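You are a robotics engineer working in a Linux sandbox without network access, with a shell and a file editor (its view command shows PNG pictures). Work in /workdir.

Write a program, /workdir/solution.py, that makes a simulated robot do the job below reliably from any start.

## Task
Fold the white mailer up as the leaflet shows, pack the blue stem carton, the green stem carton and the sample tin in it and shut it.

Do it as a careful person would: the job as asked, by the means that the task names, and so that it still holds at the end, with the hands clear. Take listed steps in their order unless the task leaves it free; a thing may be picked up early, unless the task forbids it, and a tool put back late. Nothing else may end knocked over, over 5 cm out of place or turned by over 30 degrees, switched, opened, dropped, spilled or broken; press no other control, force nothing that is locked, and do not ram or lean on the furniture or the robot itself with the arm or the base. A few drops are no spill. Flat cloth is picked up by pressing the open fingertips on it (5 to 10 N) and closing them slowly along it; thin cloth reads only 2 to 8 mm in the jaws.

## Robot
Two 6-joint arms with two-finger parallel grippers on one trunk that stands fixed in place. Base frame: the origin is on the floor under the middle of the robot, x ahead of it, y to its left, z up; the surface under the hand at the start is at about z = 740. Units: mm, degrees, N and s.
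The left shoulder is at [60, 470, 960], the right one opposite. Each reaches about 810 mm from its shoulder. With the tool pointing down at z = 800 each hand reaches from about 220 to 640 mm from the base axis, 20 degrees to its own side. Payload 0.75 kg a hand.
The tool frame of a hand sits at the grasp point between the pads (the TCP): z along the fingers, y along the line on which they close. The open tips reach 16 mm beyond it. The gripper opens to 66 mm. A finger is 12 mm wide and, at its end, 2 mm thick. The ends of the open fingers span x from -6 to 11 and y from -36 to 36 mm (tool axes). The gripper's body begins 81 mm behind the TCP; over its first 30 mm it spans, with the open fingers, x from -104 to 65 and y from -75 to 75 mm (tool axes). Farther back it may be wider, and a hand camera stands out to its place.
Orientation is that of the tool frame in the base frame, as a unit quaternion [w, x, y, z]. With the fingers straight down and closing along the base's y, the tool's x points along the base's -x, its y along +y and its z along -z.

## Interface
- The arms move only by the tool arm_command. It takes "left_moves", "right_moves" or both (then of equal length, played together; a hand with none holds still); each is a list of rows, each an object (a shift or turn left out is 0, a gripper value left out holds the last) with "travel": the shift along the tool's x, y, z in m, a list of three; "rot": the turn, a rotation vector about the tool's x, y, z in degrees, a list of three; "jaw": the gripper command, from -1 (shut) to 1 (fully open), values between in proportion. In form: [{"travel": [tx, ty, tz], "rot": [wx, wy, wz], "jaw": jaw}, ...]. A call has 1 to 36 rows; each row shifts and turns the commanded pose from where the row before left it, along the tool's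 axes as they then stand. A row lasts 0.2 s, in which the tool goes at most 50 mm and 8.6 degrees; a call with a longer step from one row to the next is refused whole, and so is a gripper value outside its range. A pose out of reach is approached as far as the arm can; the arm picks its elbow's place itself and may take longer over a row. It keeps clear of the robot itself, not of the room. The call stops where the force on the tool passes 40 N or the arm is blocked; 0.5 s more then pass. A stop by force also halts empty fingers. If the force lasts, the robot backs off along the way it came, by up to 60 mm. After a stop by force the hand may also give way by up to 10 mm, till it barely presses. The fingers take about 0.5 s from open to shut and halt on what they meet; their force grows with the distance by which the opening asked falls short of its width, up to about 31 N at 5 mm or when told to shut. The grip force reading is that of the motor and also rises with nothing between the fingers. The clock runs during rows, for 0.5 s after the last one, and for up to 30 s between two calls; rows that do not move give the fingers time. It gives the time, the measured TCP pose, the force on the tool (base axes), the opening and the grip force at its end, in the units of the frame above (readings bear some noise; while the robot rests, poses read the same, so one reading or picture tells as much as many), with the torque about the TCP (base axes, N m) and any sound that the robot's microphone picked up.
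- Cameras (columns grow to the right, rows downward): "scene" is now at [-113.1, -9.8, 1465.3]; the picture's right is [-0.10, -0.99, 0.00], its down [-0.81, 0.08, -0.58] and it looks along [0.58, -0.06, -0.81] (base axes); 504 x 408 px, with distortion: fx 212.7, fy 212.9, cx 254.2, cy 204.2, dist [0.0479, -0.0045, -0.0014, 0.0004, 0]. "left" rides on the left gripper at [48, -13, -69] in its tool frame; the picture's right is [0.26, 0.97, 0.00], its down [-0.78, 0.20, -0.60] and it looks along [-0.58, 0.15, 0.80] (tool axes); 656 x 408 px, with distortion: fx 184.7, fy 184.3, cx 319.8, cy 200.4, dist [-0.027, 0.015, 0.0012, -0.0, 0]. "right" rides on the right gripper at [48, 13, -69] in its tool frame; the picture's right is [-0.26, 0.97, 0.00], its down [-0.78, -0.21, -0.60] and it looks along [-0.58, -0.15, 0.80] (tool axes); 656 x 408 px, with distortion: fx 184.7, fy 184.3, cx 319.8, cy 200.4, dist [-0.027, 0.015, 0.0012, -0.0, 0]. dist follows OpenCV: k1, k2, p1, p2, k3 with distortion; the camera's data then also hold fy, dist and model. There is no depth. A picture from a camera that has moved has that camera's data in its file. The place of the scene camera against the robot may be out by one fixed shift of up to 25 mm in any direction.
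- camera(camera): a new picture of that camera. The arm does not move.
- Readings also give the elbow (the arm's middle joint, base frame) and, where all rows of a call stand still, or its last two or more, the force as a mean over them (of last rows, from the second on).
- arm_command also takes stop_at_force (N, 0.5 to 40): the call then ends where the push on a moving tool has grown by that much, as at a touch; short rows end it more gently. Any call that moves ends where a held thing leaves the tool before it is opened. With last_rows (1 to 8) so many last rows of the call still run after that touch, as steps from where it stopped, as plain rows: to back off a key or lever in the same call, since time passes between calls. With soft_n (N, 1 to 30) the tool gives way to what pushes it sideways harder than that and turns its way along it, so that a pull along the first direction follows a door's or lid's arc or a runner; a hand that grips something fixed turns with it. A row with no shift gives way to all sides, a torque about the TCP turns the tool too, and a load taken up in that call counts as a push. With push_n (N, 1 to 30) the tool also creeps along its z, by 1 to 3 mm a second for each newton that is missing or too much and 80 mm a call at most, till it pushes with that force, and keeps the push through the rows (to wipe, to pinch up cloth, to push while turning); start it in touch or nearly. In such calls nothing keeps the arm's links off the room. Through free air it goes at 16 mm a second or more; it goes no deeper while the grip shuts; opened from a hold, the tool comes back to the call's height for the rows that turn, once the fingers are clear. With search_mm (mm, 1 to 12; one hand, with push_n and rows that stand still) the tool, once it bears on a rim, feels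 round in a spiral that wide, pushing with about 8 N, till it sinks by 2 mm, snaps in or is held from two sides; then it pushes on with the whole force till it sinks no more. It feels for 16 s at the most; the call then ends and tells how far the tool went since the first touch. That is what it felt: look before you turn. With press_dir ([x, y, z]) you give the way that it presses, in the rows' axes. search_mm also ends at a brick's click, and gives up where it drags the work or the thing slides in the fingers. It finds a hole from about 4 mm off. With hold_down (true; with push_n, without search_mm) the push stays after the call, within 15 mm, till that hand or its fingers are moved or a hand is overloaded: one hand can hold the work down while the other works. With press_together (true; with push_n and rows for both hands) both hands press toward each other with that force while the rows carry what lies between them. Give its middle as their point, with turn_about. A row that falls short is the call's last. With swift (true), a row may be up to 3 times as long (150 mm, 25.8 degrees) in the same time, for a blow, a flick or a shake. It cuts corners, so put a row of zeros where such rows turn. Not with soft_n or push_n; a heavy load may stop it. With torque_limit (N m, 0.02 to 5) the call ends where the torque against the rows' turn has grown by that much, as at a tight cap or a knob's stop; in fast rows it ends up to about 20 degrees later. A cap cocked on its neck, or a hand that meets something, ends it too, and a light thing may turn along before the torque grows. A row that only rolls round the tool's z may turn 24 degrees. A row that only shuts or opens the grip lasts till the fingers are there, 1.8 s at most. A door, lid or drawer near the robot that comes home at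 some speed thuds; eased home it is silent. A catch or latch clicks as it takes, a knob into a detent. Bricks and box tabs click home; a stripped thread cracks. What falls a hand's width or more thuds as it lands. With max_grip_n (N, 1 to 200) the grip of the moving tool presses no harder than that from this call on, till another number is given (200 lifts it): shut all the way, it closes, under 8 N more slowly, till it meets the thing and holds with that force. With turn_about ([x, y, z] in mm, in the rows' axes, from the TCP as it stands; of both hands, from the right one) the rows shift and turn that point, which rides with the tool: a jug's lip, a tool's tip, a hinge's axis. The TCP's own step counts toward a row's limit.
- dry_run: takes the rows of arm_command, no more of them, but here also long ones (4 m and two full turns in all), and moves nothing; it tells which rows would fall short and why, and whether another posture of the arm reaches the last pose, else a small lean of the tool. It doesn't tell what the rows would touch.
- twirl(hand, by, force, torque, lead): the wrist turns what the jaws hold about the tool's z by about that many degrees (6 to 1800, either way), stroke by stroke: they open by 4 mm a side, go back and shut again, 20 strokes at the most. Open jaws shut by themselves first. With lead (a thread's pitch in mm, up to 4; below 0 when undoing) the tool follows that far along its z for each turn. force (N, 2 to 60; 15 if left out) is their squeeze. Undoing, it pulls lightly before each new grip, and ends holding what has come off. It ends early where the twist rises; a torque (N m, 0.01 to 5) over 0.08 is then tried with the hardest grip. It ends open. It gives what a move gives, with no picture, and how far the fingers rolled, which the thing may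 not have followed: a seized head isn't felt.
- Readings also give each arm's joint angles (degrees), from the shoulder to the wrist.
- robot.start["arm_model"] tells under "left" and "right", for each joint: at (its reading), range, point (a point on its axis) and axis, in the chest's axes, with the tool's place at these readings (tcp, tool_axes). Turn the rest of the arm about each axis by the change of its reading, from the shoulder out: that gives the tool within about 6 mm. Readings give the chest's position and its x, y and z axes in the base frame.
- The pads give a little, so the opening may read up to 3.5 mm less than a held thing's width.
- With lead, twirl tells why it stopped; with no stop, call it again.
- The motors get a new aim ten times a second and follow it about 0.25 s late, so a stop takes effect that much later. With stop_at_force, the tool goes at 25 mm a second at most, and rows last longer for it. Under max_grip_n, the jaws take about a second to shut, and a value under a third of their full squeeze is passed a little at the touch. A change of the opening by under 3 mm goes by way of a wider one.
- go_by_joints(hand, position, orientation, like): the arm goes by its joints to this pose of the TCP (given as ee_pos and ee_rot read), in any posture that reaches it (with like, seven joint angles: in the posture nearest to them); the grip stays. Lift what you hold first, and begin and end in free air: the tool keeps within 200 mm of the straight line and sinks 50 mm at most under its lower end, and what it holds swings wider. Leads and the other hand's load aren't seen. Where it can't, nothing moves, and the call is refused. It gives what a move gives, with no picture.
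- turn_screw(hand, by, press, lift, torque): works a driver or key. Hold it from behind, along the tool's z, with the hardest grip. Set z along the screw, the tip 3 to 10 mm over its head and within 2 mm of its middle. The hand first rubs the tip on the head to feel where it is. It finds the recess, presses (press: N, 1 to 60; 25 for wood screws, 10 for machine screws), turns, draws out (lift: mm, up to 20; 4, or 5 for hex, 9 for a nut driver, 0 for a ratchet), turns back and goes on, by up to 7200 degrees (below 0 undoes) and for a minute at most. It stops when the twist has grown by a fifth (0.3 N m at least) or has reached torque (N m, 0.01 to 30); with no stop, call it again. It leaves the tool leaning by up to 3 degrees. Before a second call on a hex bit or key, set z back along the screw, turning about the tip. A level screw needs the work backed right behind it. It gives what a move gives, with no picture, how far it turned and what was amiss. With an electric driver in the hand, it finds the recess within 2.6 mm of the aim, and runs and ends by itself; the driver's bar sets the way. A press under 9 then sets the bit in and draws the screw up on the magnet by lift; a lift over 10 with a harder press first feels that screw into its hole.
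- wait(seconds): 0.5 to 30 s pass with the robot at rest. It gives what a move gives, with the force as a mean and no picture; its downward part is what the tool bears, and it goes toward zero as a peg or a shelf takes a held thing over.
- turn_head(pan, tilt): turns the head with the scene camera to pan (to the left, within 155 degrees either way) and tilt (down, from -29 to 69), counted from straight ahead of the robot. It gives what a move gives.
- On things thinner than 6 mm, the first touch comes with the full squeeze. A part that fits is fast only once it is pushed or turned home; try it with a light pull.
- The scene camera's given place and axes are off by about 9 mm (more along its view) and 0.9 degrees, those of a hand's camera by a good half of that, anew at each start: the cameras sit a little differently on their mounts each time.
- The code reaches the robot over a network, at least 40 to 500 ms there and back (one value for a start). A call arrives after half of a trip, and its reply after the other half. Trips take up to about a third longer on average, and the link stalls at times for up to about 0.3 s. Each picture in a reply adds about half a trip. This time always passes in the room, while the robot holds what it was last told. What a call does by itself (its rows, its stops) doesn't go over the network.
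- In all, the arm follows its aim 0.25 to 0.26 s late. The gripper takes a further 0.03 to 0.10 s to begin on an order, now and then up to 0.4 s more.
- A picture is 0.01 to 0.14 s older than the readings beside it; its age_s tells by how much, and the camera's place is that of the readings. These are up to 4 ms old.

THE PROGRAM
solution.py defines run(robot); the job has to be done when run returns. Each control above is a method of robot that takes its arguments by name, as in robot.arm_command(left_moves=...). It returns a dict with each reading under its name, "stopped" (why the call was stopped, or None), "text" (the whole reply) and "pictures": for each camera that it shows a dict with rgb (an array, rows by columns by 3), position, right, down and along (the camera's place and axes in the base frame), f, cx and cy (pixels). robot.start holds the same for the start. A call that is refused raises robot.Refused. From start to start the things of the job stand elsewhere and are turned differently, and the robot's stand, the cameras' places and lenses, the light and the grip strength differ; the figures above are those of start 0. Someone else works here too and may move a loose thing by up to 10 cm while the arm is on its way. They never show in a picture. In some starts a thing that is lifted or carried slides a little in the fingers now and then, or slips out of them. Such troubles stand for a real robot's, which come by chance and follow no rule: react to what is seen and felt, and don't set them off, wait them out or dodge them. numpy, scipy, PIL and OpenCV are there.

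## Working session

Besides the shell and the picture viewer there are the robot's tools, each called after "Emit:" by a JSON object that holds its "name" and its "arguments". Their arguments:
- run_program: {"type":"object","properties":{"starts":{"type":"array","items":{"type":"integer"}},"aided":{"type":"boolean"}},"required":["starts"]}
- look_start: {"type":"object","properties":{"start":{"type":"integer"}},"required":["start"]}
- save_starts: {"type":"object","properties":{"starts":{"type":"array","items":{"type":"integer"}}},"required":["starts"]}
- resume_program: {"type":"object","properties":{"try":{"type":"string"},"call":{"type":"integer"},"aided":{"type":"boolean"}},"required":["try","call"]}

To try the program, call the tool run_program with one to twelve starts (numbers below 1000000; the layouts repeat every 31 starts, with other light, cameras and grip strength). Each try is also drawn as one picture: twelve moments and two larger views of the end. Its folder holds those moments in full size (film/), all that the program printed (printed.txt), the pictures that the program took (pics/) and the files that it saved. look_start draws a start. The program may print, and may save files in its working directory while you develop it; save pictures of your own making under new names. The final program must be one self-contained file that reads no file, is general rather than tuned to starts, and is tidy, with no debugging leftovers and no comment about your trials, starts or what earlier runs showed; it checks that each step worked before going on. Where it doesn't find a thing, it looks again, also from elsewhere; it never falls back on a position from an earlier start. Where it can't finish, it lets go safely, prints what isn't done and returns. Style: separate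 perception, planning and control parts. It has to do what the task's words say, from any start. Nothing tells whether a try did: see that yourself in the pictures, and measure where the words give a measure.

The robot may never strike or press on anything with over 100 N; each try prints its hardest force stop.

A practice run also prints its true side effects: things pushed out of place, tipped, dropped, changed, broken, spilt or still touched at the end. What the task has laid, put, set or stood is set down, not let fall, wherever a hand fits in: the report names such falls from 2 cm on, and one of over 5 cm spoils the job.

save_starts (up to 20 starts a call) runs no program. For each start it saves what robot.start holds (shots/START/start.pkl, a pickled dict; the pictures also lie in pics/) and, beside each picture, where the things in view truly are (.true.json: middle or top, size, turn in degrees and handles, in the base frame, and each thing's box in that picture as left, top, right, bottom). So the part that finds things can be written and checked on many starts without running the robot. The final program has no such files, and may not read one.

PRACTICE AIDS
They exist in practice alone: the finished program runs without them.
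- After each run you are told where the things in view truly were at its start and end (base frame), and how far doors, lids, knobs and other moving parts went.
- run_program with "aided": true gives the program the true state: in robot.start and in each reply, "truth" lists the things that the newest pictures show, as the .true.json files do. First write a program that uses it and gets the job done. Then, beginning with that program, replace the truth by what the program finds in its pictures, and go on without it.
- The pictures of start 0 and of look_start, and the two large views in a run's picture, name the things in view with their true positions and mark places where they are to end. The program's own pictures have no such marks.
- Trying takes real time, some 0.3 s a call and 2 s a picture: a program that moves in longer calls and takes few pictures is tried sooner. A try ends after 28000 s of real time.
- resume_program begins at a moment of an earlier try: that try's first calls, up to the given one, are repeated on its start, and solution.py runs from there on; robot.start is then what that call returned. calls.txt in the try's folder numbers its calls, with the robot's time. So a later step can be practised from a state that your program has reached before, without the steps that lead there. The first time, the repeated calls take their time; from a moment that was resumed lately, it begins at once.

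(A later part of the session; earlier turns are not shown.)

Emit:
{"name": "run_program", "arguments": {"starts": [170,171,172,173,174,175,176,177,178,179,199,200]}}

```text
start 170: the program ran to its end; ended at 1462 s after 653 calls; force stops 0; side effects: none; picture: runs/093_start170/film.png
truly, at the start (base frame, mm): white mailer middle [323.0, -109.0, 741.0], turned -102.0 degrees; blue stem carton middle [468.0, 114.0, 749.0], turned -31.0 degrees; white mailer inside top [327.0, -110.0, 743.0], turned -102.0 degrees; green stem carton middle [441.0, -424.0, 749.0], turned 6.0 degrees; sample tin middle [588.0, -306.0, 748.0], turned -117.0 degrees; white mailer right inner wall middle [284.0, -294.0, 741.0], turned to 0.0 degrees (shut 90.0, open 0.0); white mailer right back ear middle [383.0, -233.0, 741.0], turned to 0.0 degrees (shut 90.0, open 0.0); white mailer right wall top middle [291.0, -260.0, 741.0], turned to 0.0 degrees (shut 90.0, open 0.0); white mailer right lid wing middle [468.0, -242.0, 741.0], turned to 0.0 degrees (shut 90.0, open 0.0); white mailer right outer wall middle [298.0, -226.0, 741.0], turned to -0.0 degrees (shut 90.0, open 0.0); white mailer left front ear middle [264.0, 15.0, 741.0], turned to -0.0 degrees (shut 90.0, open 0.0); white mailer left outer wall middle [348.0, 9.0, 741.0], turned to -0.0 degrees (shut 90.0, open 0.0); white mailer left wall top middle [356.0, 43.0, 741.0], turned to 0.0 degrees (shut 90.0, open 0.0); white mailer front wall middle [240.0, -91.0, 741.0], turned to -0.0 degrees (shut 90.0, open 0.0); white mailer left inner wall middle [363.0, 76.0, 741.0], turned to 0.0 degrees (shut 90.0, open 0.0); white mailer left back ear middle [428.0, -20.0, 741.0], turned to 0.0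 degrees (shut 90.0, open 0.0)
truly, at the end (base frame, mm): white mailer middle [395.0, -1.0, 742.0], turned -87.0 degrees; white mailer inside top [399.0, -1.0, 743.0], turned -87.0 degrees; white mailer right wall top middle [400.0, -86.0, 805.0], turned to 90.4 degrees (shut 90.0, open 0.0); white mailer left wall top middle [391.0, 84.0, 804.0], turned to 95.0 degrees (shut 90.0, open 0.0); white mailer right outer wall middle [400.0, -89.0, 773.0], turned to 89.6 degrees (shut 90.0, open 0.0); white mailer left outer wall middle [391.0, 87.0, 773.0], turned to 89.6 degrees (shut 90.0, open 0.0); white mailer right inner wall middle [399.0, -82.0, 774.0], turned to 89.0 degrees (shut 90.0, open 0.0); white mailer right lid wing middle [401.0, -78.0, 779.0], turned to 89.0 degrees (shut 90.0, open 0.0); white mailer left inner wall middle [392.0, 80.0, 773.0], turned to 84.6 degrees (shut 90.0, open 0.0); white mailer left lid wing middle [393.0, 76.0, 779.0], turned to 88.8 degrees (shut 90.0, open 0.0); white mailer lid middle [396.0, -1.0, 802.0], turned to 91.5 degrees (shut 90.0, open 0.0)
truly, parts that move: white mailer right inner wall turns from 90 (shut) to 0 (open) degrees: 0 at the start, 0 to 108.5 on the way, 89 at the end; white mailer right back ear turns from 90 (shut) to 0 (open) degrees: 0 at the start, -69.7 to 144.9 on the way, 89.5 at the end; white mailer right wall top turns from 90 (shut) to 0 (open) degrees: 0 at the start, -0.1 to 99.2 on the way, 90.4 at the end; white mailer right lid wing turns from 90 (shut) to 0 (open) degrees: 0 at the start, -0.5 to 151.9 on the way, 89 at the end; white mailer right outer wall turns from 90 (shut) to 0 (open) degrees: -0 at the start, -0.4 to 90.4 on the way, 89.6 at the end; white mailer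 left front ear turns from 90 (shut) to 0 (open) degrees: -0 at the start, -43.6 to 168.8 on the way, 89.5 at the end; white mailer left outer wall turns from 90 (shut) to 0 (open) degrees: -0 at the start, -0.5 to 90.4 on the way, 89.6 at the end; white mailer left wall top turns from 90 (shut) to 0 (open) degrees: 0 at the start, 0 to 99.1 on the way, 95 at the end
The mailer is folded, packed and shut.

start 171: the program ran to its end; ended at 1613 s after 710 calls; force stops 0; side effects: none; picture: runs/093_start171/film.png
truly, at the start (base frame, mm): white mailer middle [352.0, -94.0, 741.0], turned -59.0 degrees; blue stem carton middle [364.0, 141.0, 749.0], turned 25.0 degrees; white mailer inside top [355.0, -92.0, 743.0], turned -59.0 degrees; green stem carton middle [431.0, -452.0, 749.0], turned -13.0 degrees; sample tin middle [365.0, -348.0, 748.0], turned -94.0 degrees; white mailer left back ear middle [367.0, 43.0, 741.0], turned to 0.0 degrees (shut 90.0, open 0.0); white mailer left outer wall middle [289.0, 8.0, 741.0], turned to -0.0 degrees (shut 90.0, open 0.0); white mailer left wall top middle [271.0, 38.0, 741.0], turned to 0.0 degrees (shut 90.0, open 0.0); white mailer back wall middle [425.0, -49.0, 741.0], turned to -0.0 degrees (shut 90.0, open 0.0); white mailer left lid wing middle [444.0, 80.0, 741.0], turned to 0.0 degrees (shut 90.0, open 0.0); white mailer left inner wall middle [253.0, 67.0, 741.0], turned to 0.0 degrees (shut 90.0, open 0.0); white mailer lid middle [497.0, -5.0, 741.0], turned to -0.0 degrees (shut 90.0, open 0.0); white mailer left front ear middle [223.0, -45.0, 741.0], turned to -0.0 degrees (shut 90.0, open 0.0); white mailer right inner wall middle [451.0, -255.0, 741.0], turned to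 0.0 degrees (shut 90.0, open 0.0); white mailer front wall middle [279.0, -138.0, 741.0], turned to 0.0 degrees (shut 90.0, open 0.0); white mailer right front ear middle [337.0, -231.0, 741.0], turned to -0.0 degrees (shut 90.0, open 0.0)
truly, at the end (base frame, mm): white mailer middle [389.0, -8.0, 741.0], turned -91.0 degrees; white mailer inside top [393.0, -9.0, 743.0], turned -91.0 degrees; white mailer right wall top middle [387.0, -94.0, 805.0], turned to 86.1 degrees (shut 90.0, open 0.0); white mailer right outer wall middle [387.0, -97.0, 773.0], turned to 89.6 degrees (shut 90.0, open 0.0); white mailer left wall top middle [391.0, 77.0, 804.0], turned to 92.6 degrees (shut 90.0, open 0.0); white mailer right inner wall middle [387.0, -90.0, 774.0], turned to 93.2 degrees (shut 90.0, open 0.0); white mailer right lid wing middle [389.0, -84.0, 779.0], turned to 93.5 degrees (shut 90.0, open 0.0); white mailer left outer wall middle [391.0, 80.0, 773.0], turned to 89.6 degrees (shut 90.0, open 0.0); white mailer left inner wall middle [391.0, 74.0, 773.0], turned to 87.8 degrees (shut 90.0, open 0.0); white mailer left lid wing middle [393.0, 69.0, 779.0], turned to 87.9 degrees (shut 90.0, open 0.0); white mailer lid middle [390.0, -8.0, 802.0], turned to 91.9 degrees (shut 90.0, open 0.0)
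truly, parts that move: white mailer left back ear turns from 90 (shut) to 0 (open) degrees: 0 at the start, -57.6 to 155 on the way, 89.4 at the end; white mailer left outer wall turns from 90 (shut) to 0 (open) degrees: -0 at the start, -1.2 to 90.4 on the way, 89.6 at the end; white mailer left wall top turns from 90 (shut) to 0 (open) degrees: 0 at the start, -0.3 to 98.5 on the way, 92.6 at the end; white mailer back wall turns from 90 (shut) to 0 (open) degrees: -0 at the start, -0 to 156.5 on the way, 90.5 at the end; white mailer left lid wing turns from 90 (shut) to 0 (open) degrees: 0 at the start, -16.2 to 148.2 on the way, 87.9 at the end; white mailer left inner wall turns from 90 (shut) to 0 (open) degrees: 0 at the start, -0.1 to 109.3 on the way, 87.8 at the end; white mailer lid turns from 90 (shut) to 0 (open) degrees: -0 at the start, -75 to 94.4 on the way, 91.9 at the end; white mailer left front ear turns from 90 (shut) to 0 (open) degrees: -0 at the start, -39 to 170.5 on the way, 89.5 at the end
The mailer is folded, packed and shut.

start 172: the program ran to its end; ended at 1690 s after 705 calls; force stops 0; side effects: none; picture: runs/093_start172/film.png
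truly, at the start (base frame, mm): white mailer middle [413.0, -142.0, 741.0], turned -121.0 degrees; blue stem carton middle [343.0, 133.0, 749.0], turned 14.0 degrees; white mailer inside top [416.0, -144.0, 743.0], turned -121.0 degrees; green stem carton middle [375.0, -413.0, 749.0], turned 31.0 degrees; sample tin middle [512.0, -400.0, 748.0], turned -89.0 degrees; white mailer front wall middle [340.0, -98.0, 741.0], turned to 0.0 degrees (shut 90.0, open 0.0); white mailer left front ear middle [397.0, -6.0, 741.0], turned to -0.0 degrees (shut 90.0, open 0.0); white mailer right front ear middle [285.0, -192.0, 741.0], turned to -0.0 degrees (shut 90.0, open 0.0); white mailer left outer wall middle [475.0, -40.0, 741.0], turned to -0.0 degrees (shut 90.0, open 0.0); white mailer left wall top middle [493.0, -10.0, 741.0], turned to 0.0 degrees (shut 90.0, open 0.0); white mailer right inner wall middle [315.0, -304.0, 741.0], turned to 0.0 degrees (shut 90.0, open 0.0); white mailer left inner wall middle [511.0, 20.0, 741.0], turned to 0.0 degrees (shut 90.0, open 0.0); white mailer right outer wall middle [351.0, -245.0, 741.0], turned to -0.0 degrees (shut 90.0, open 0.0); white mailer right wall top middle [333.0, -275.0, 741.0], turned to 0.0 degrees (shut 90.0, open 0.0); white mailer right back ear middle [429.0, -279.0, 741.0], turned to 0.0 degrees (shut 90.0, open 0.0); white mailer back wall middle [486.0, -187.0, 741.0], turned to -0.0 degrees (shut 90.0, open 0.0)
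truly, at the end (base frame, mm): white mailer middle [397.0, 0.0, 742.0], turned -89.0 degrees; white mailer inside top [401.0, 0.0, 743.0], turned -89.0 degrees; white mailer right wall top middle [398.0, -85.0, 805.0], turned to 83.2 degrees (shut 90.0, open 0.0); white mailer left wall top middle [395.0, 85.0, 804.0], turned to 95.0 degrees (shut 90.0, open 0.0); white mailer right outer wall middle [398.0, -89.0, 773.0], turned to 89.6 degrees (shut 90.0, open 0.0); white mailer left outer wall middle [395.0, 88.0, 773.0], turned to 89.6 degrees (shut 90.0, open 0.0); white mailer right inner wall middle [398.0, -82.0, 774.0], turned to 96.1 degrees (shut 90.0, open 0.0); white mailer right lid wing middle [399.0, -77.0, 779.0], turned to 91.3 degrees (shut 90.0, open 0.0); white mailer left inner wall middle [396.0, 81.0, 773.0], turned to 84.6 degrees (shut 90.0, open 0.0); white mailer left lid wing middle [397.0, 77.0, 779.0], turned to 88.8 degrees (shut 90.0, open 0.0); white mailer lid middle [397.0, 0.0, 802.0], turned to 91.2 degrees (shut 90.0, open 0.0)
truly, parts that move: white mailer front wall turns from 90 (shut) to 0 (open) degrees: 0 at the start, 0 to 153.4 on the way, 89 at the end; white mailer left front ear turns from 90 (shut) to 0 (open) degrees: -0 at the start, -46.4 to 165.5 on the way, 89.5 at the end; white mailer right front ear turns from 90 (shut) to 0 (open) degrees: -0 at the start, -46.4 to 153.1 on the way, 89.5 at the end; white mailer left outer wall turns from 90 (shut) to 0 (open) degrees: -0 at the start, -0.1 to 90.4 on the way, 89.6 at the end; white mailer left wall top turns from 90 (shut) to 0 (open) degrees: 0 at the start, -0.1 to 99 on the way, 95 at the end; white mailer right inner wall turns from 90 (shut) to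 0 (open) degrees: 0 at the start, -0.2 to 109.3 on the way, 96.1 at the end; white mailer left inner wall turns from 90 (shut) to 0 (open) degrees: 0 at the start, 0 to 108.6 on the way, 84.6 at the end; white mailer right outer wall turns from 90 (shut) to 0 (open) degrees: -0 at the start, -0 to 90.4 on the way, 89.6 at the end
The mailer is folded, packed and shut.

start 173: the program ran to its end; ended at 1656 s after 703 calls; force stops 0; side effects: none; picture: runs/093_start173/film.png
truly, at the start (base frame, mm): white mailer middle [336.0, -105.0, 741.0], turned -107.0 degrees; blue stem carton middle [388.0, 151.0, 749.0], turned -23.0 degrees; white mailer inside top [340.0, -106.0, 743.0], turned -107.0 degrees; green stem carton middle [296.0, -385.0, 749.0], turned -20.0 degrees; sample tin middle [540.0, -376.0, 748.0], turned -114.0 degrees; white mailer left front ear middle [289.0, 24.0, 741.0], turned to -0.0 degrees (shut 90.0, open 0.0); white mailer left outer wall middle [372.0, 10.0, 741.0], turned to -0.0 degrees (shut 90.0, open 0.0); white mailer left wall top middle [383.0, 43.0, 741.0], turned to 0.0 degrees (shut 90.0, open 0.0); white mailer front wall middle [255.0, -79.0, 741.0], turned to 0.0 degrees (shut 90.0, open 0.0); white mailer left inner wall middle [393.0, 76.0, 741.0], turned to 0.0 degrees (shut 90.0, open 0.0); white mailer right inner wall middle [280.0, -285.0, 741.0], turned to 0.0 degrees (shut 90.0, open 0.0); white mailer right back ear middle [384.0, -234.0, 741.0], turned to 0.0 degrees (shut 90.0, open 0.0); white mailer right lid wing middle [468.0, -251.0, 741.0], turned to 0.0 degrees (shut 90.0, open 0.0); white mailer left back ear middle [449.0, -26.0, 741.0], turned to 0.0 degrees (shut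 90.0, open 0.0); white mailer right wall top middle [290.0, -253.0, 741.0], turned to 0.0 degrees (shut 90.0, open 0.0); white mailer right outer wall middle [300.0, -219.0, 741.0], turned to -0.0 degrees (shut 90.0, open 0.0)
truly, at the end (base frame, mm): white mailer middle [384.0, -7.0, 742.0], turned -94.0 degrees; white mailer inside top [388.0, -7.0, 743.0], turned -94.0 degrees; white mailer right wall top middle [379.0, -92.0, 805.0], turned to 90.1 degrees (shut 90.0, open 0.0); white mailer left wall top middle [390.0, 78.0, 804.0], turned to 95.0 degrees (shut 90.0, open 0.0); white mailer right outer wall middle [379.0, -96.0, 773.0], turned to 89.6 degrees (shut 90.0, open 0.0); white mailer right inner wall middle [379.0, -88.0, 774.0], turned to 89.3 degrees (shut 90.0, open 0.0); white mailer right lid wing middle [381.0, -83.0, 779.0], turned to 92.5 degrees (shut 90.0, open 0.0); white mailer left outer wall middle [390.0, 81.0, 773.0], turned to 89.6 degrees (shut 90.0, open 0.0); white mailer left inner wall middle [390.0, 74.0, 773.0], turned to 84.6 degrees (shut 90.0, open 0.0); white mailer left lid wing middle [391.0, 70.0, 779.0], turned to 88.8 degrees (shut 90.0, open 0.0); white mailer lid middle [385.0, -7.0, 802.0], turned to 91.7 degrees (shut 90.0, open 0.0)
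truly, parts that move: white mailer left front ear turns from 90 (shut) to 0 (open) degrees: -0 at the start, -40.1 to 172 on the way, 89.5 at the end; white mailer left outer wall turns from 90 (shut) to 0 (open) degrees: -0 at the start, -2.2 to 90.4 on the way, 89.6 at the end; white mailer left wall top turns from 90 (shut) to 0 (open) degrees: 0 at the start, -0.1 to 99.1 on the way, 95 at the end; white mailer front wall turns from 90 (shut) to 0 (open) degrees: 0 at the start, 0 to 151.7 on the way, 89.7 at the end; white mailer left inner wall turns from 90 (shut) to 0 (open) degrees: 0 at the start, -0.1 to 104.4 on the way, 84.6 at the end; white mailer right inner wall turns from 90 (shut) to 0 (open) degrees: 0 at the start, 0 to 109.1 on the way, 89.3 at the end; white mailer right back ear turns from 90 (shut) to 0 (open) degrees: 0 at the start, -59.8 to 144.5 on the way, 89.5 at the end; white mailer right lid wing turns from 90 (shut) to 0 (open) degrees: 0 at the start, -1.8 to 156.3 on the way, 92.5 at the end
The mailer is folded, packed and shut.

start 174: the program ran to its end; ended at 1652 s after 707 calls; force stops 0; side effects: none; picture: runs/093_start174/film.png
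truly, at the start (base frame, mm): white mailer middle [374.0, -139.0, 741.0], turned -104.0 degrees; blue stem carton middle [320.0, 121.0, 749.0], turned 17.0 degrees; white mailer inside top [378.0, -140.0, 743.0], turned -104.0 degrees; green stem carton middle [332.0, -420.0, 749.0], turned 33.0 degrees; sample tin middle [448.0, -424.0, 748.0], turned -60.0 degrees; white mailer left front ear middle [320.0, -13.0, 741.0], turned to -0.0 degrees (shut 90.0, open 0.0); white mailer front wall middle [292.0, -118.0, 741.0], turned to 0.0 degrees (shut 90.0, open 0.0); white mailer left outer wall middle [404.0, -23.0, 741.0], turned to -0.0 degrees (shut 90.0, open 0.0); white mailer left wall top middle [413.0, 11.0, 741.0], turned to 0.0 degrees (shut 90.0, open 0.0); white mailer left inner wall middle [421.0, 44.0, 741.0], turned to 0.0 degrees (shut 90.0, open 0.0); white mailer left back ear middle [483.0, -55.0, 741.0], turned to 0.0 degrees (shut 90.0, open 0.0); white mailer right front ear middle [266.0, -224.0, 741.0], turned to -0.0 degrees (shut 90.0, open 0.0); white mailer back wall middle [457.0, -161.0, 741.0], turned to -0.0 degrees (shut 90.0, open 0.0); white mailer right outer wall middle [344.0, -256.0, 741.0], turned to -0.0 degrees (shut 90.0, open 0.0); white mailer right inner wall middle [327.0, -323.0, 741.0], turned to 0.0 degrees (shut 90.0, open 0.0); white mailer right wall top middle [336.0, -289.0, 741.0], turned to 0.0 degrees (shut 90.0, open 0.0)
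truly, at the end (base frame, mm): white mailer middle [394.0, -11.0, 741.0], turned -90.0 degrees; white mailer inside top [398.0, -11.0, 743.0], turned -90.0 degrees; white mailer right wall top middle [394.0, -96.0, 805.0], turned to 82.6 degrees (shut 90.0, open 0.0); white mailer right outer wall middle [394.0, -100.0, 773.0], turned to 89.6 degrees (shut 90.0, open 0.0); white mailer left wall top middle [394.0, 74.0, 805.0], turned to 85.5 degrees (shut 90.0, open 0.0); white mailer right inner wall middle [394.0, -93.0, 774.0], turned to 96.7 degrees (shut 90.0, open 0.0); white mailer right lid wing middle [395.0, -87.0, 779.0], turned to 92.3 degrees (shut 90.0, open 0.0); white mailer left outer wall middle [394.0, 77.0, 773.0], turned to 89.6 degrees (shut 90.0, open 0.0); white mailer left inner wall middle [394.0, 70.0, 774.0], turned to 93.9 degrees (shut 90.0, open 0.0); white mailer left lid wing middle [395.0, 66.0, 779.0], turned to 89.0 degrees (shut 90.0, open 0.0); white mailer lid middle [394.0, -11.0, 802.0], turned to 91.2 degrees (shut 90.0, open 0.0); white mailer front wall middle [339.0, -11.0, 773.0], turned to 88.9 degrees (shut 90.0, open 0.0); white mailer tuck flap middle [342.0, -11.0, 772.0], turned to 88.4 degrees (shut 90.0, open 0.0)
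truly, parts that move: white mailer left front ear turns from 90 (shut) to 0 (open) degrees: -0 at the start, -45.8 to 168.9 on the way, 89.5 at the end; white mailer front wall turns from 90 (shut) to 0 (open) degrees: 0 at the start, 0 to 153.3 on the way, 88.9 at the end; white mailer left outer wall turns from 90 (shut) to 0 (open) degrees: -0 at the start, -1.7 to 90.4 on the way, 89.6 at the end; white mailer left wall top turns from 90 (shut) to 0 (open) degrees: 0 at the start, 0 to 98.8 on the way, 85.5 at the end; white mailer left inner wall turns from 90 (shut) to 0 (open) degrees: 0 at the start, -0.1 to 109.2 on the way, 93.9 at the end; white mailer left back ear turns from 90 (shut) to 0 (open) degrees: 0 at the start, -65.2 to 155.1 on the way, 89.5 at the end; white mailer right front ear turns from 90 (shut) to 0 (open) degrees: -0 at the start, -45.8 to 152.8 on the way, 89.5 at the end; white mailer back wall turns from 90 (shut) to 0 (open) degrees: -0 at the start, -0 to 158.9 on the way, 91.2 at the end
The mailer is folded, packed and shut.

start 175: the program ran to its end; ended at 1535 s after 663 calls; force stops 0; side effects: none; picture: runs/093_start175/film.png
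truly, at the start (base frame, mm): white mailer middle [356.0, -157.0, 741.0], turned -98.0 degrees; blue stem carton middle [471.0, 147.0, 749.0], turned -23.0 degrees; white mailer inside top [360.0, -158.0, 743.0], turned -98.0 degrees; green stem carton middle [339.0, -439.0, 749.0], turned 26.0 degrees; sample tin middle [472.0, -399.0, 748.0], turned -89.0 degrees; white mailer left front ear middle [288.0, -37.0, 741.0], turned to -0.0 degrees (shut 90.0, open 0.0); white mailer left outer wall middle [373.0, -38.0, 741.0], turned to -0.0 degrees (shut 90.0, open 0.0); white mailer left wall top middle [378.0, -4.0, 741.0], turned to 0.0 degrees (shut 90.0, open 0.0); white mailer front wall middle [272.0, -145.0, 741.0], turned to 0.0 degrees (shut 90.0, open 0.0); white mailer left inner wall middle [383.0, 30.0, 741.0], turned to 0.0 degrees (shut 90.0, open 0.0); white mailer right inner wall middle [329.0, -344.0, 741.0], turned to 0.0 degrees (shut 90.0, open 0.0); white mailer right wall top middle [333.0, -310.0, 741.0], turned to 0.0 degrees (shut 90.0, open 0.0); white mailer left back ear middle [455.0, -62.0, 741.0], turned to 0.0 degrees (shut 90.0, open 0.0); white mailer right back ear middle [423.0, -277.0, 741.0], turned to 0.0 degrees (shut 90.0, open 0.0); white mailer right outer wall middle [339.0, -276.0, 741.0], turned to -0.0 degrees (shut 90.0, open 0.0); white mailer back wall middle [441.0, -170.0, 741.0], turned to -0.0 degrees (shut 90.0, open 0.0)
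truly, at the end (base frame, mm): white mailer middle [395.0, -3.0, 742.0], turned -92.0 degrees; white mailer right wall top middle [392.0, -88.0, 805.0], turned to 81.6 degrees (shut 90.0, open 0.0); white mailer right outer wall middle [392.0, -92.0, 773.0], turned to 89.6 degrees (shut 90.0, open 0.0); white mailer left wall top middle [398.0, 82.0, 804.0], turned to 95.0 degrees (shut 90.0, open 0.0); white mailer right inner wall middle [392.0, -84.0, 775.0], turned to 97.7 degrees (shut 90.0, open 0.0); white mailer right lid wing middle [394.0, -80.0, 779.0], turned to 89.1 degrees (shut 90.0, open 0.0); white mailer left outer wall middle [398.0, 85.0, 773.0], turned to 89.6 degrees (shut 90.0, open 0.0); white mailer left lid wing middle [399.0, 74.0, 779.0], turned to 88.7 degrees (shut 90.0, open 0.0); white mailer lid middle [396.0, -3.0, 802.0], turned to 91.6 degrees (shut 90.0, open 0.0)
truly, parts that move: white mailer left front ear turns from 90 (shut) to 0 (open) degrees: -0 at the start, -43.4 to 166.8 on the way, 89.5 at the end; white mailer left outer wall turns from 90 (shut) to 0 (open) degrees: -0 at the start, -0.2 to 90.4 on the way, 89.6 at the end; white mailer left wall top turns from 90 (shut) to 0 (open) degrees: 0 at the start, -0.2 to 98.4 on the way, 95 at the end; white mailer front wall turns from 90 (shut) to 0 (open) degrees: 0 at the start, 0 to 152.6 on the way, 89.6 at the end; white mailer left inner wall turns from 90 (shut) to 0 (open) degrees: 0 at the start, 0 to 108.3 on the way, 84.6 at the end; white mailer right inner wall turns from 90 (shut) to 0 (open) degrees: 0 at the start, -0.2 to 108.2 on the way, 97.7 at the end; white mailer right wall top turns from 90 (shut) to 0 (open) degrees: 0 at the start, 0 to 99.1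 on the way, 81.6 at the end; white mailer left back ear turns from 90 (shut) to 0 (open) degrees: 0 at the start, -66.5 to 147.3 on the way, 89.5 at the end
The mailer is folded, packed and shut.

start 176: the program ran to its end; ended at 1484 s after 677 calls; force stops 0; side effects: none; picture: runs/093_start176/film.png
truly, at the start (base frame, mm): white mailer middle [364.0, -101.0, 741.0], turned -72.0 degrees; blue stem carton middle [482.0, 158.0, 749.0], turned -25.0 degrees; white mailer inside top [368.0, -100.0, 743.0], turned -72.0 degrees; green stem carton middle [483.0, -442.0, 749.0], turned 30.0 degrees; sample tin middle [383.0, -393.0, 748.0], turned -77.0 degrees; white mailer left outer wall middle [327.0, 13.0, 741.0], turned to -0.0 degrees (shut 90.0, open 0.0); white mailer left wall top middle [316.0, 46.0, 741.0], turned to 0.0 degrees (shut 90.0, open 0.0); white mailer left back ear middle [411.0, 28.0, 741.0], turned to 0.0 degrees (shut 90.0, open 0.0); white mailer left inner wall middle [306.0, 79.0, 741.0], turned to 0.0 degrees (shut 90.0, open 0.0); white mailer left front ear middle [250.0, -23.0, 741.0], turned to -0.0 degrees (shut 90.0, open 0.0); white mailer back wall middle [445.0, -75.0, 741.0], turned to -0.0 degrees (shut 90.0, open 0.0); white mailer left lid wing middle [495.0, 46.0, 741.0], turned to 0.0 degrees (shut 90.0, open 0.0); white mailer front wall middle [283.0, -127.0, 741.0], turned to 0.0 degrees (shut 90.0, open 0.0); white mailer lid middle [525.0, -49.0, 741.0], turned to -0.0 degrees (shut 90.0, open 0.0); white mailer right inner wall middle [422.0, -281.0, 741.0], turned to 0.0 degrees (shut 90.0, open 0.0); white mailer right wall top middle [412.0, -248.0, 741.0], turned to 0.0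 degrees (shut 90.0, open 0.0)
truly, at the end (base frame, mm): white mailer middle [395.0, -11.0, 741.0], turned -91.0 degrees; white mailer inside top [399.0, -11.0, 743.0], turned -91.0 degrees; white mailer right wall top middle [393.0, -96.0, 805.0], turned to 81.9 degrees (shut 90.0, open 0.0); white mailer right outer wall middle [393.0, -99.0, 773.0], turned to 89.6 degrees (shut 90.0, open 0.0); white mailer right inner wall middle [393.0, -92.0, 774.0], turned to 97.4 degrees (shut 90.0, open 0.0); white mailer right lid wing middle [394.0, -87.0, 779.0], turned to 91.6 degrees (shut 90.0, open 0.0); white mailer left wall top middle [397.0, 75.0, 804.0], turned to 94.2 degrees (shut 90.0, open 0.0); white mailer left outer wall middle [397.0, 78.0, 773.0], turned to 89.6 degrees (shut 90.0, open 0.0); white mailer left inner wall middle [397.0, 71.0, 773.0], turned to 86.2 degrees (shut 90.0, open 0.0); white mailer left lid wing middle [398.0, 67.0, 779.0], turned to 87.9 degrees (shut 90.0, open 0.0); white mailer lid middle [395.0, -11.0, 802.0], turned to 91.2 degrees (shut 90.0, open 0.0); white mailer front wall middle [340.0, -9.0, 773.0], turned to 88.0 degrees (shut 90.0, open 0.0); white mailer tuck flap middle [343.0, -9.0, 772.0], turned to 88.4 degrees (shut 90.0, open 0.0)
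truly, parts that move: white mailer left outer wall turns from 90 (shut) to 0 (open) degrees: -0 at the start, -0.1 to 90.3 on the way, 89.6 at the end; white mailer left wall top turns from 90 (shut) to 0 (open) degrees: 0 at the start, -0.2 to 98.3 on the way, 94.2 at the end; white mailer left back ear turns from 90 (shut) to 0 (open) degrees: 0 at the start, -70.3 to 144.5 on the way, 89.4 at the end; white mailer left inner wall turns from 90 (shut) to 0 (open) degrees: 0 at the start, -0.2 to 109.3 on the way, 86.2 at the end; white mailer left front ear turns from 90 (shut) to 0 (open) degrees: -0 at the start, -43.5 to 165.2 on the way, 89.5 at the end; white mailer back wall turns from 90 (shut) to 0 (open) degrees: -0 at the start, -0 to 160.2 on the way, 91.2 at the end; white mailer left lid wing turns from 90 (shut) to 0 (open) degrees: 0 at the start, -16.2 to 149.6 on the way, 87.9 at the end; white mailer front wall turns from 90 (shut) to 0 (open) degrees: 0 at the start, 0 to 152.7 on the way, 88 at the end
The mailer is folded, packed and shut.

start 177: the program ran to its end; ended at 1706 s after 751 calls; force stops 0; side effects: none; picture: runs/093_start177/film.png
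truly, at the start (base frame, mm): white mailer middle [355.0, -103.0, 741.0], turned -72.0 degrees; blue stem carton middle [442.0, 130.0, 749.0], turned -15.0 degrees; white mailer inside top [359.0, -102.0, 743.0], turned -72.0 degrees; green stem carton middle [346.0, -399.0, 749.0], turned -12.0 degrees; sample tin middle [504.0, -236.0, 748.0], turned -71.0 degrees; white mailer left outer wall middle [318.0, 11.0, 741.0], turned to -0.0 degrees (shut 90.0, open 0.0); white mailer left wall top middle [307.0, 44.0, 741.0], turned to 0.0 degrees (shut 90.0, open 0.0); white mailer left back ear middle [401.0, 26.0, 741.0], turned to 0.0 degrees (shut 90.0, open 0.0); white mailer left inner wall middle [296.0, 76.0, 741.0], turned to 0.0 degrees (shut 90.0, open 0.0); white mailer left front ear middle [241.0, -26.0, 741.0], turned to -0.0 degrees (shut 90.0, open 0.0); white mailer back wall middle [436.0, -77.0, 741.0], turned to -0.0 degrees (shut 90.0, open 0.0); white mailer left lid wing middle [485.0, 44.0, 741.0], turned to 0.0 degrees (shut 90.0, open 0.0); white mailer front wall middle [274.0, -130.0, 741.0], turned to 0.0 degrees (shut 90.0, open 0.0); white mailer lid middle [516.0, -51.0, 741.0], turned to -0.0 degrees (shut 90.0, open 0.0); white mailer right back ear middle [469.0, -181.0, 741.0], turned to 0.0 degrees (shut 90.0, open 0.0); white mailer right inner wall middle [413.0, -283.0, 741.0], turned to 0.0 degrees (shut 90.0, open 0.0)
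truly, at the end (base frame, mm): white mailer middle [382.0, -13.0, 742.0], turned -91.0 degrees; white mailer inside top [386.0, -13.0, 743.0], turned -91.0 degrees; white mailer right wall top middle [380.0, -98.0, 804.0], turned to 92.2 degrees (shut 90.0, open 0.0); white mailer right outer wall middle [380.0, -102.0, 773.0], turned to 89.6 degrees (shut 90.0, open 0.0); white mailer right inner wall middle [380.0, -94.0, 773.0], turned to 87.2 degrees (shut 90.0, open 0.0); white mailer right lid wing middle [382.0, -89.0, 779.0], turned to 92.7 degrees (shut 90.0, open 0.0); white mailer left wall top middle [383.0, 72.0, 804.0], turned to 95.0 degrees (shut 90.0, open 0.0); white mailer left outer wall middle [384.0, 75.0, 773.0], turned to 89.6 degrees (shut 90.0, open 0.0); white mailer left lid wing middle [385.0, 63.0, 779.0], turned to 91.6 degrees (shut 90.0, open 0.0); white mailer lid middle [382.0, -13.0, 802.0], turned to 91.5 degrees (shut 90.0, open 0.0); white mailer front wall middle [328.0, -12.0, 773.0], turned to 89.5 degrees (shut 90.0, open 0.0); white mailer tuck flap middle [331.0, -12.0, 772.0], turned to 88.1 degrees (shut 90.0, open 0.0)
truly, parts that move: white mailer left outer wall turns from 90 (shut) to 0 (open) degrees: -0 at the start, -0.2 to 90.4 on the way, 89.6 at the end; white mailer left wall top turns from 90 (shut) to 0 (open) degrees: 0 at the start, -0.2 to 99 on the way, 95 at the end; white mailer left back ear turns from 90 (shut) to 0 (open) degrees: 0 at the start, -64.8 to 155.1 on the way, 89.5 at the end; white mailer left inner wall turns from 90 (shut) to 0 (open) degrees: 0 at the start, 0 to 108.9 on the way, 84.6 at the end; white mailer left front ear turns from 90 (shut) to 0 (open) degrees: -0 at the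 start, -48.6 to 171.1 on the way, 89.5 at the end; white mailer back wall turns from 90 (shut) to 0 (open) degrees: -0 at the start, -0 to 158.7 on the way, 90.9 at the end; white mailer left lid wing turns from 90 (shut) to 0 (open) degrees: 0 at the start, -22.7 to 155.3 on the way, 91.6 at the end; white mailer front wall turns from 90 (shut) to 0 (open) degrees: 0 at the start, 0 to 154 on the way, 89.5 at the end
The mailer is folded, packed and shut.

start 178: the program ran to its end; ended at 1565 s after 704 calls; force stops 0; side effects: none; picture: runs/093_start178/film.png
truly, at the start (base frame, mm): white mailer middle [352.0, -87.0, 741.0], turned -74.0 degrees; blue stem carton middle [415.0, 159.0, 749.0], turned 18.0 degrees; white mailer inside top [356.0, -85.0, 743.0], turned -74.0 degrees; green stem carton middle [301.0, -370.0, 749.0], turned 19.0 degrees; sample tin middle [448.0, -428.0, 748.0], turned -70.0 degrees; white mailer left outer wall middle [319.0, 29.0, 741.0], turned to -0.0 degrees (shut 90.0, open 0.0); white mailer left front ear middle [241.0, -5.0, 741.0], turned to -0.0 degrees (shut 90.0, open 0.0); white mailer left wall top middle [310.0, 63.0, 741.0], turned to 0.0 degrees (shut 90.0, open 0.0); white mailer left inner wall middle [301.0, 95.0, 741.0], turned to 0.0 degrees (shut 90.0, open 0.0); white mailer front wall middle [270.0, -110.0, 741.0], turned to 0.0 degrees (shut 90.0, open 0.0); white mailer left back ear middle [403.0, 41.0, 741.0], turned to 0.0 degrees (shut 90.0, open 0.0); white mailer back wall middle [434.0, -63.0, 741.0], turned to -0.0 degrees (shut 90.0, open 0.0); white mailer left lid wing middle [488.0, 56.0, 741.0], turned to 0.0 degrees (shut 90.0, open 0.0); white mailer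 right front ear middle [300.0, -214.0, 741.0], turned to -0.0 degrees (shut 90.0, open 0.0); white mailer right outer wall middle [384.0, -202.0, 741.0], turned to -0.0 degrees (shut 90.0, open 0.0); white mailer lid middle [515.0, -41.0, 741.0], turned to -0.0 degrees (shut 90.0, open 0.0)
truly, at the end (base frame, mm): white mailer middle [394.0, -13.0, 742.0], turned -91.0 degrees; white mailer right wall top middle [392.0, -99.0, 804.0], turned to 92.0 degrees (shut 90.0, open 0.0); white mailer right outer wall middle [392.0, -102.0, 773.0], turned to 89.6 degrees (shut 90.0, open 0.0); white mailer right inner wall middle [392.0, -95.0, 773.0], turned to 87.4 degrees (shut 90.0, open 0.0); white mailer right lid wing middle [393.0, -90.0, 779.0], turned to 92.2 degrees (shut 90.0, open 0.0); white mailer left wall top middle [396.0, 72.0, 804.0], turned to 95.0 degrees (shut 90.0, open 0.0); white mailer left outer wall middle [396.0, 75.0, 773.0], turned to 89.6 degrees (shut 90.0, open 0.0); white mailer left inner wall middle [396.0, 68.0, 773.0], turned to 84.5 degrees (shut 90.0, open 0.0); white mailer left lid wing middle [397.0, 64.0, 779.0], turned to 88.8 degrees (shut 90.0, open 0.0); white mailer lid middle [394.0, -13.0, 802.0], turned to 91.3 degrees (shut 90.0, open 0.0); white mailer front wall middle [340.0, -12.0, 773.0], turned to 89.2 degrees (shut 90.0, open 0.0); white mailer tuck flap middle [343.0, -12.0, 772.0], turned to 88.3 degrees (shut 90.0, open 0.0)
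truly, parts that move: white mailer left outer wall turns from 90 (shut) to 0 (open) degrees: -0 at the start, -4.6 to 90.4 on the way, 89.6 at the end; white mailer left front ear turns from 90 (shut) to 0 (open) degrees: -0 at the start, -44.2 to 170.4 on the way, 89.5 at the end; white mailer left wall top turns from 90 (shut) to 0 (open) degrees: 0 at the start, -0.3 to 98.6 on the way, 95 at the end; white mailer left inner wall turns from 90 (shut) to 0 (open) degrees: 0 at the start, -0.1 to 108.9 on the way, 84.5 at the end; white mailer front wall turns from 90 (shut) to 0 (open) degrees: 0 at the start, 0 to 152.8 on the way, 89.2 at the end; white mailer left back ear turns from 90 (shut) to 0 (open) degrees: 0 at the start, -57.9 to 152.4 on the way, 89.5 at the end; white mailer back wall turns from 90 (shut) to 0 (open) degrees: -0 at the start, -0 to 156.7 on the way, 91.1 at the end; white mailer left lid wing turns from 90 (shut) to 0 (open) degrees: 0 at the start, -16.1 to 149 on the way, 88.8 at the end
The mailer is folded, packed and shut.

start 179: the program ran to its end; ended at 1727 s after 702 calls; force stops 0; side effects: none; picture: runs/093_start179/film.png
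truly, at the start (base frame, mm): white mailer middle [332.0, -146.0, 741.0], turned -85.0 degrees; blue stem carton middle [428.0, 167.0, 749.0], turned 5.0 degrees; white mailer inside top [336.0, -146.0, 743.0], turned -85.0 degrees; green stem carton middle [423.0, -421.0, 749.0], turned 3.0 degrees; sample tin middle [587.0, -321.0, 748.0], turned -111.0 degrees; white mailer right inner wall middle [349.0, -335.0, 741.0], turned to 0.0 degrees (shut 90.0, open 0.0); white mailer right wall top middle [346.0, -301.0, 741.0], turned to 0.0 degrees (shut 90.0, open 0.0); white mailer right outer wall middle [343.0, -266.0, 741.0], turned to -0.0 degrees (shut 90.0, open 0.0); white mailer right back ear middle [426.0, -247.0, 741.0], turned to 0.0 degrees (shut 90.0, open 0.0); white mailer left wall top middle [318.0, 8.0, 741.0], turned to 0.0 degrees (shut 90.0, open 0.0); white mailer left inner wall middle [315.0, 42.0, 741.0], turned to 0.0 degrees (shut 90.0, open 0.0); white mailer left outer wall middle [322.0, -27.0, 741.0], turned to -0.0 degrees (shut 90.0, open 0.0); white mailer right lid wing middle [510.0, -231.0, 741.0], turned to 0.0 degrees (shut 90.0, open 0.0); white mailer left front ear middle [239.0, -46.0, 741.0], turned to -0.0 degrees (shut 90.0, open 0.0); white mailer right front ear middle [258.0, -262.0, 741.0], turned to -0.0 degrees (shut 90.0, open 0.0); white mailer left back ear middle [406.0, -31.0, 741.0], turned to 0.0 degrees (shut 90.0, open 0.0)
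truly, at the end (base frame, mm): white mailer middle [379.0, -10.0, 742.0], turned -93.0 degrees; white mailer inside top [383.0, -11.0, 743.0], turned -93.0 degrees; white mailer right wall top middle [375.0, -96.0, 805.0], turned to 82.8 degrees (shut 90.0, open 0.0); white mailer right outer wall middle [375.0, -99.0, 773.0], turned to 89.6 degrees (shut 90.0, open 0.0); white mailer right inner wall middle [375.0, -92.0, 774.0], turned to 96.5 degrees (shut 90.0, open 0.0); white mailer left wall top middle [383.0, 75.0, 804.0], turned to 95.0 degrees (shut 90.0, open 0.0); white mailer right lid wing middle [377.0, -88.0, 779.0], turned to 89.1 degrees (shut 90.0, open 0.0); white mailer left outer wall middle [383.0, 78.0, 773.0], turned to 89.6 degrees (shut 90.0, open 0.0); white mailer left inner wall middle [383.0, 71.0, 773.0], turned to 85.2 degrees (shut 90.0, open 0.0); white mailer left lid wing middle [384.0, 67.0, 779.0], turned to 88.1 degrees (shut 90.0, open 0.0); white mailer lid middle [379.0, -10.0, 802.0], turned to 91.2 degrees (shut 90.0, open 0.0); white mailer front wall middle [325.0, -8.0, 773.0], turned to 89.0 degrees (shut 90.0, open 0.0)
truly, parts that move: white mailer right inner wall turns from 90 (shut) to 0 (open) degrees: 0 at the start, -0.2 to 109.2 on the way, 96.5 at the end; white mailer right wall top turns from 90 (shut) to 0 (open) degrees: 0 at the start, 0 to 99.4 on the way, 82.8 at the end; white mailer right outer wall turns from 90 (shut) to 0 (open) degrees: -0 at the start, -0.2 to 90.4 on the way, 89.6 at the end; white mailer right back ear turns from 90 (shut) to 0 (open) degrees: 0 at the start, -64.4 to 145.2 on the way, 89.5 at the end; white mailer left wall top turns from 90 (shut) to 0 (open) degrees: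 0 at the start, -0.2 to 99 on the way, 95 at the end; white mailer left inner wall turns from 90 (shut) to 0 (open) degrees: 0 at the start, 0 to 109.2 on the way, 85.2 at the end; white mailer left outer wall turns from 90 (shut) to 0 (open) degrees: -0 at the start, -0.6 to 90.4 on the way, 89.6 at the end; white mailer right lid wing turns from 90 (shut) to 0 (open) degrees: 0 at the start, 0 to 149.9 on the way, 89.1 at the end
The mailer is folded, packed and shut.

start 199: the program ran to its end; ended at 1558 s after 685 calls; force stops 0; side effects: none; picture: runs/093_start199/film.png
truly, at the start (base frame, mm): white mailer middle [340.0, -95.0, 741.0], turned -120.0 degrees; blue stem carton middle [324.0, 166.0, 749.0], turned -5.0 degrees; white mailer inside top [344.0, -97.0, 743.0], turned -120.0 degrees; green stem carton middle [350.0, -404.0, 749.0], turned -24.0 degrees; sample tin middle [459.0, -360.0, 748.0], turned -80.0 degrees; white mailer right back ear middle [359.0, -231.0, 741.0], turned to 0.0 degrees (shut 90.0, open 0.0); white mailer right inner wall middle [246.0, -259.0, 741.0], turned to 0.0 degrees (shut 90.0, open 0.0); white mailer right lid wing middle [437.0, -266.0, 741.0], turned to 0.0 degrees (shut 90.0, open 0.0); white mailer right wall top middle [263.0, -229.0, 741.0], turned to 0.0 degrees (shut 90.0, open 0.0); white mailer right outer wall middle [280.0, -199.0, 741.0], turned to -0.0 degrees (shut 90.0, open 0.0); white mailer left front ear middle [321.0, 41.0, 741.0], turned to -0.0 degrees (shut 90.0, open 0.0); white mailer front wall middle [266.0, -52.0, 741.0], turned to 0.0 degrees (shut 90.0, open 0.0); white mailer left outer wall middle [400.0, 9.0, 741.0], turned to -0.0 degrees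 (shut 90.0, open 0.0); white mailer left wall top middle [417.0, 39.0, 741.0], turned to 0.0 degrees (shut 90.0, open 0.0); white mailer back wall middle [414.0, -138.0, 741.0], turned to -0.0 degrees (shut 90.0, open 0.0); white mailer left inner wall middle [434.0, 69.0, 741.0], turned to 0.0 degrees (shut 90.0, open 0.0)
truly, at the end (base frame, mm): white mailer middle [392.0, -5.0, 742.0], turned -89.0 degrees; white mailer inside top [396.0, -5.0, 743.0], turned -89.0 degrees; white mailer right wall top middle [393.0, -90.0, 805.0], turned to 81.2 degrees (shut 90.0, open 0.0); white mailer left wall top middle [391.0, 80.0, 804.0], turned to 95.0 degrees (shut 90.0, open 0.0); white mailer right outer wall middle [393.0, -94.0, 773.0], turned to 89.6 degrees (shut 90.0, open 0.0); white mailer left outer wall middle [391.0, 83.0, 773.0], turned to 89.6 degrees (shut 90.0, open 0.0); white mailer right inner wall middle [393.0, -87.0, 775.0], turned to 98.0 degrees (shut 90.0, open 0.0); white mailer right lid wing middle [395.0, -81.0, 779.0], turned to 92.2 degrees (shut 90.0, open 0.0); white mailer left lid wing middle [393.0, 72.0, 779.0], turned to 88.6 degrees (shut 90.0, open 0.0); white mailer lid middle [393.0, -5.0, 802.0], turned to 91.9 degrees (shut 90.0, open 0.0)
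truly, parts that move: white mailer right back ear turns from 90 (shut) to 0 (open) degrees: 0 at the start, -62.9 to 146.5 on the way, 89.5 at the end; white mailer right inner wall turns from 90 (shut) to 0 (open) degrees: 0 at the start, 0 to 108.2 on the way, 98 at the end; white mailer right lid wing turns from 90 (shut) to 0 (open) degrees: 0 at the start, 0 to 155.7 on the way, 92.2 at the end; white mailer right wall top turns from 90 (shut) to 0 (open) degrees: 0 at the start, -0.3 to 99.3 on the way, 81.2 at the end; white mailer right outer wall turns from 90 (shut) to 0 (open) degrees: -0 at the start, -0.3 to 90.4 on the way, 89.6 at the end; white mailer left front ear turns from 90 (shut) to 0 (open) degrees: -0 at the start, -46.2 to 172 on the way, 89.5 at the end; white mailer front wall turns from 90 (shut) to 0 (open) degrees: 0 at the start, 0 to 153.3 on the way, 88.9 at the end; white mailer left outer wall turns from 90 (shut) to 0 (open) degrees: -0 at the start, -0.7 to 90.4 on the way, 89.6 at the end
The mailer is folded, packed and shut.

start 200: the program ran to its end; ended at 1521 s after 683 calls; force stops 0; side effects: none; picture: runs/093_start200/film.png
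truly, at the start (base frame, mm): white mailer middle [390.0, -103.0, 741.0], turned -97.0 degrees; blue stem carton middle [433.0, 169.0, 749.0], turned 9.0 degrees; white mailer inside top [394.0, -104.0, 743.0], turned -97.0 degrees; green stem carton middle [411.0, -459.0, 749.0], turned -29.0 degrees; sample tin middle [474.0, -349.0, 748.0], turned -98.0 degrees; white mailer left front ear middle [321.0, 16.0, 741.0], turned to -0.0 degrees (shut 90.0, open 0.0); white mailer left wall top middle [410.0, 50.0, 741.0], turned to 0.0 degrees (shut 90.0, open 0.0); white mailer left outer wall middle [405.0, 16.0, 741.0], turned to -0.0 degrees (shut 90.0, open 0.0); white mailer left inner wall middle [414.0, 84.0, 741.0], turned to 0.0 degrees (shut 90.0, open 0.0); white mailer left back ear middle [487.0, -6.0, 741.0], turned to 0.0 degrees (shut 90.0, open 0.0); white mailer front wall middle [305.0, -92.0, 741.0], turned to 0.0 degrees (shut 90.0, open 0.0); white mailer back wall middle [475.0, -114.0, 741.0], turned to -0.0 degrees (shut 90.0, open 0.0); white mailer right inner wall middle [365.0, -291.0, 741.0], turned to 0.0 degrees (shut 90.0, open 0.0); white mailer right wall top middle [370.0, -257.0, 741.0], turned to 0.0 degrees (shut 90.0, open 0.0); white mailer left lid wing middle [571.0, -26.0, 741.0], turned to 0.0 degrees (shut 90.0, open 0.0); white mailer right outer wall middle [374.0, -222.0, 741.0], turned to -0.0 degrees (shut 90.0, open 0.0)
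truly, at the end (base frame, mm): white mailer middle [393.0, -8.0, 742.0], turned -89.0 degrees; white mailer inside top [397.0, -8.0, 743.0], turned -89.0 degrees; white mailer right wall top middle [395.0, -93.0, 805.0], turned to 81.2 degrees (shut 90.0, open 0.0); white mailer left wall top middle [392.0, 77.0, 804.0], turned to 95.0 degrees (shut 90.0, open 0.0); white mailer right outer wall middle [395.0, -97.0, 773.0], turned to 89.6 degrees (shut 90.0, open 0.0); white mailer right inner wall middle [395.0, -90.0, 775.0], turned to 98.1 degrees (shut 90.0, open 0.0); white mailer right lid wing middle [396.0, -84.0, 779.0], turned to 93.2 degrees (shut 90.0, open 0.0); white mailer left outer wall middle [392.0, 80.0, 773.0], turned to 89.6 degrees (shut 90.0, open 0.0); white mailer left inner wall middle [392.0, 74.0, 773.0], turned to 85.2 degrees (shut 90.0, open 0.0); white mailer left lid wing middle [393.0, 69.0, 779.0], turned to 88.6 degrees (shut 90.0, open 0.0); white mailer lid middle [393.0, -8.0, 802.0], turned to 91.2 degrees (shut 90.0, open 0.0)
truly, parts that move: white mailer left front ear turns from 90 (shut) to 0 (open) degrees: -0 at the start, -42.3 to 170.4 on the way, 89.5 at the end; white mailer left wall top turns from 90 (shut) to 0 (open) degrees: 0 at the start, -0.1 to 99.1 on the way, 95 at the end; white mailer left outer wall turns from 90 (shut) to 0 (open) degrees: -0 at the start, -1.6 to 90.4 on the way, 89.6 at the end; white mailer left inner wall turns from 90 (shut) to 0 (open) degrees: 0 at the start, -0.1 to 108.7 on the way, 85.2 at the end; white mailer left back ear turns from 90 (shut) to 0 (open) degrees: 0 at the start, -65.5 to 152.1 on the way, 89.5 at the end; white mailer front wall turns from 90 (shut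) to 0 (open) degrees: 0 at the start, 0 to 152.4 on the way, 89.3 at the end; white mailer back wall turns from 90 (shut) to 0 (open) degrees: -0 at the start, -0 to 159 on the way, 91.1 at the end; white mailer right inner wall turns from 90 (shut) to 0 (open) degrees: 0 at the start, -0.2 to 108.2 on the way, 98.1 at the end
The mailer is folded, packed and shut.
```

```bash
cd /workdir; cat runs/093_*/printed.txt | sort | uniq -c; python3 dev/packed.py 093 packed; cp pics/m.png pics/packed093.png; python3 dev/packed.py 093 right; cp pics/m.png pics/shut093.png; rm -f out.txt
```

```text
     12 The mailer is folded, packed and shut.
```

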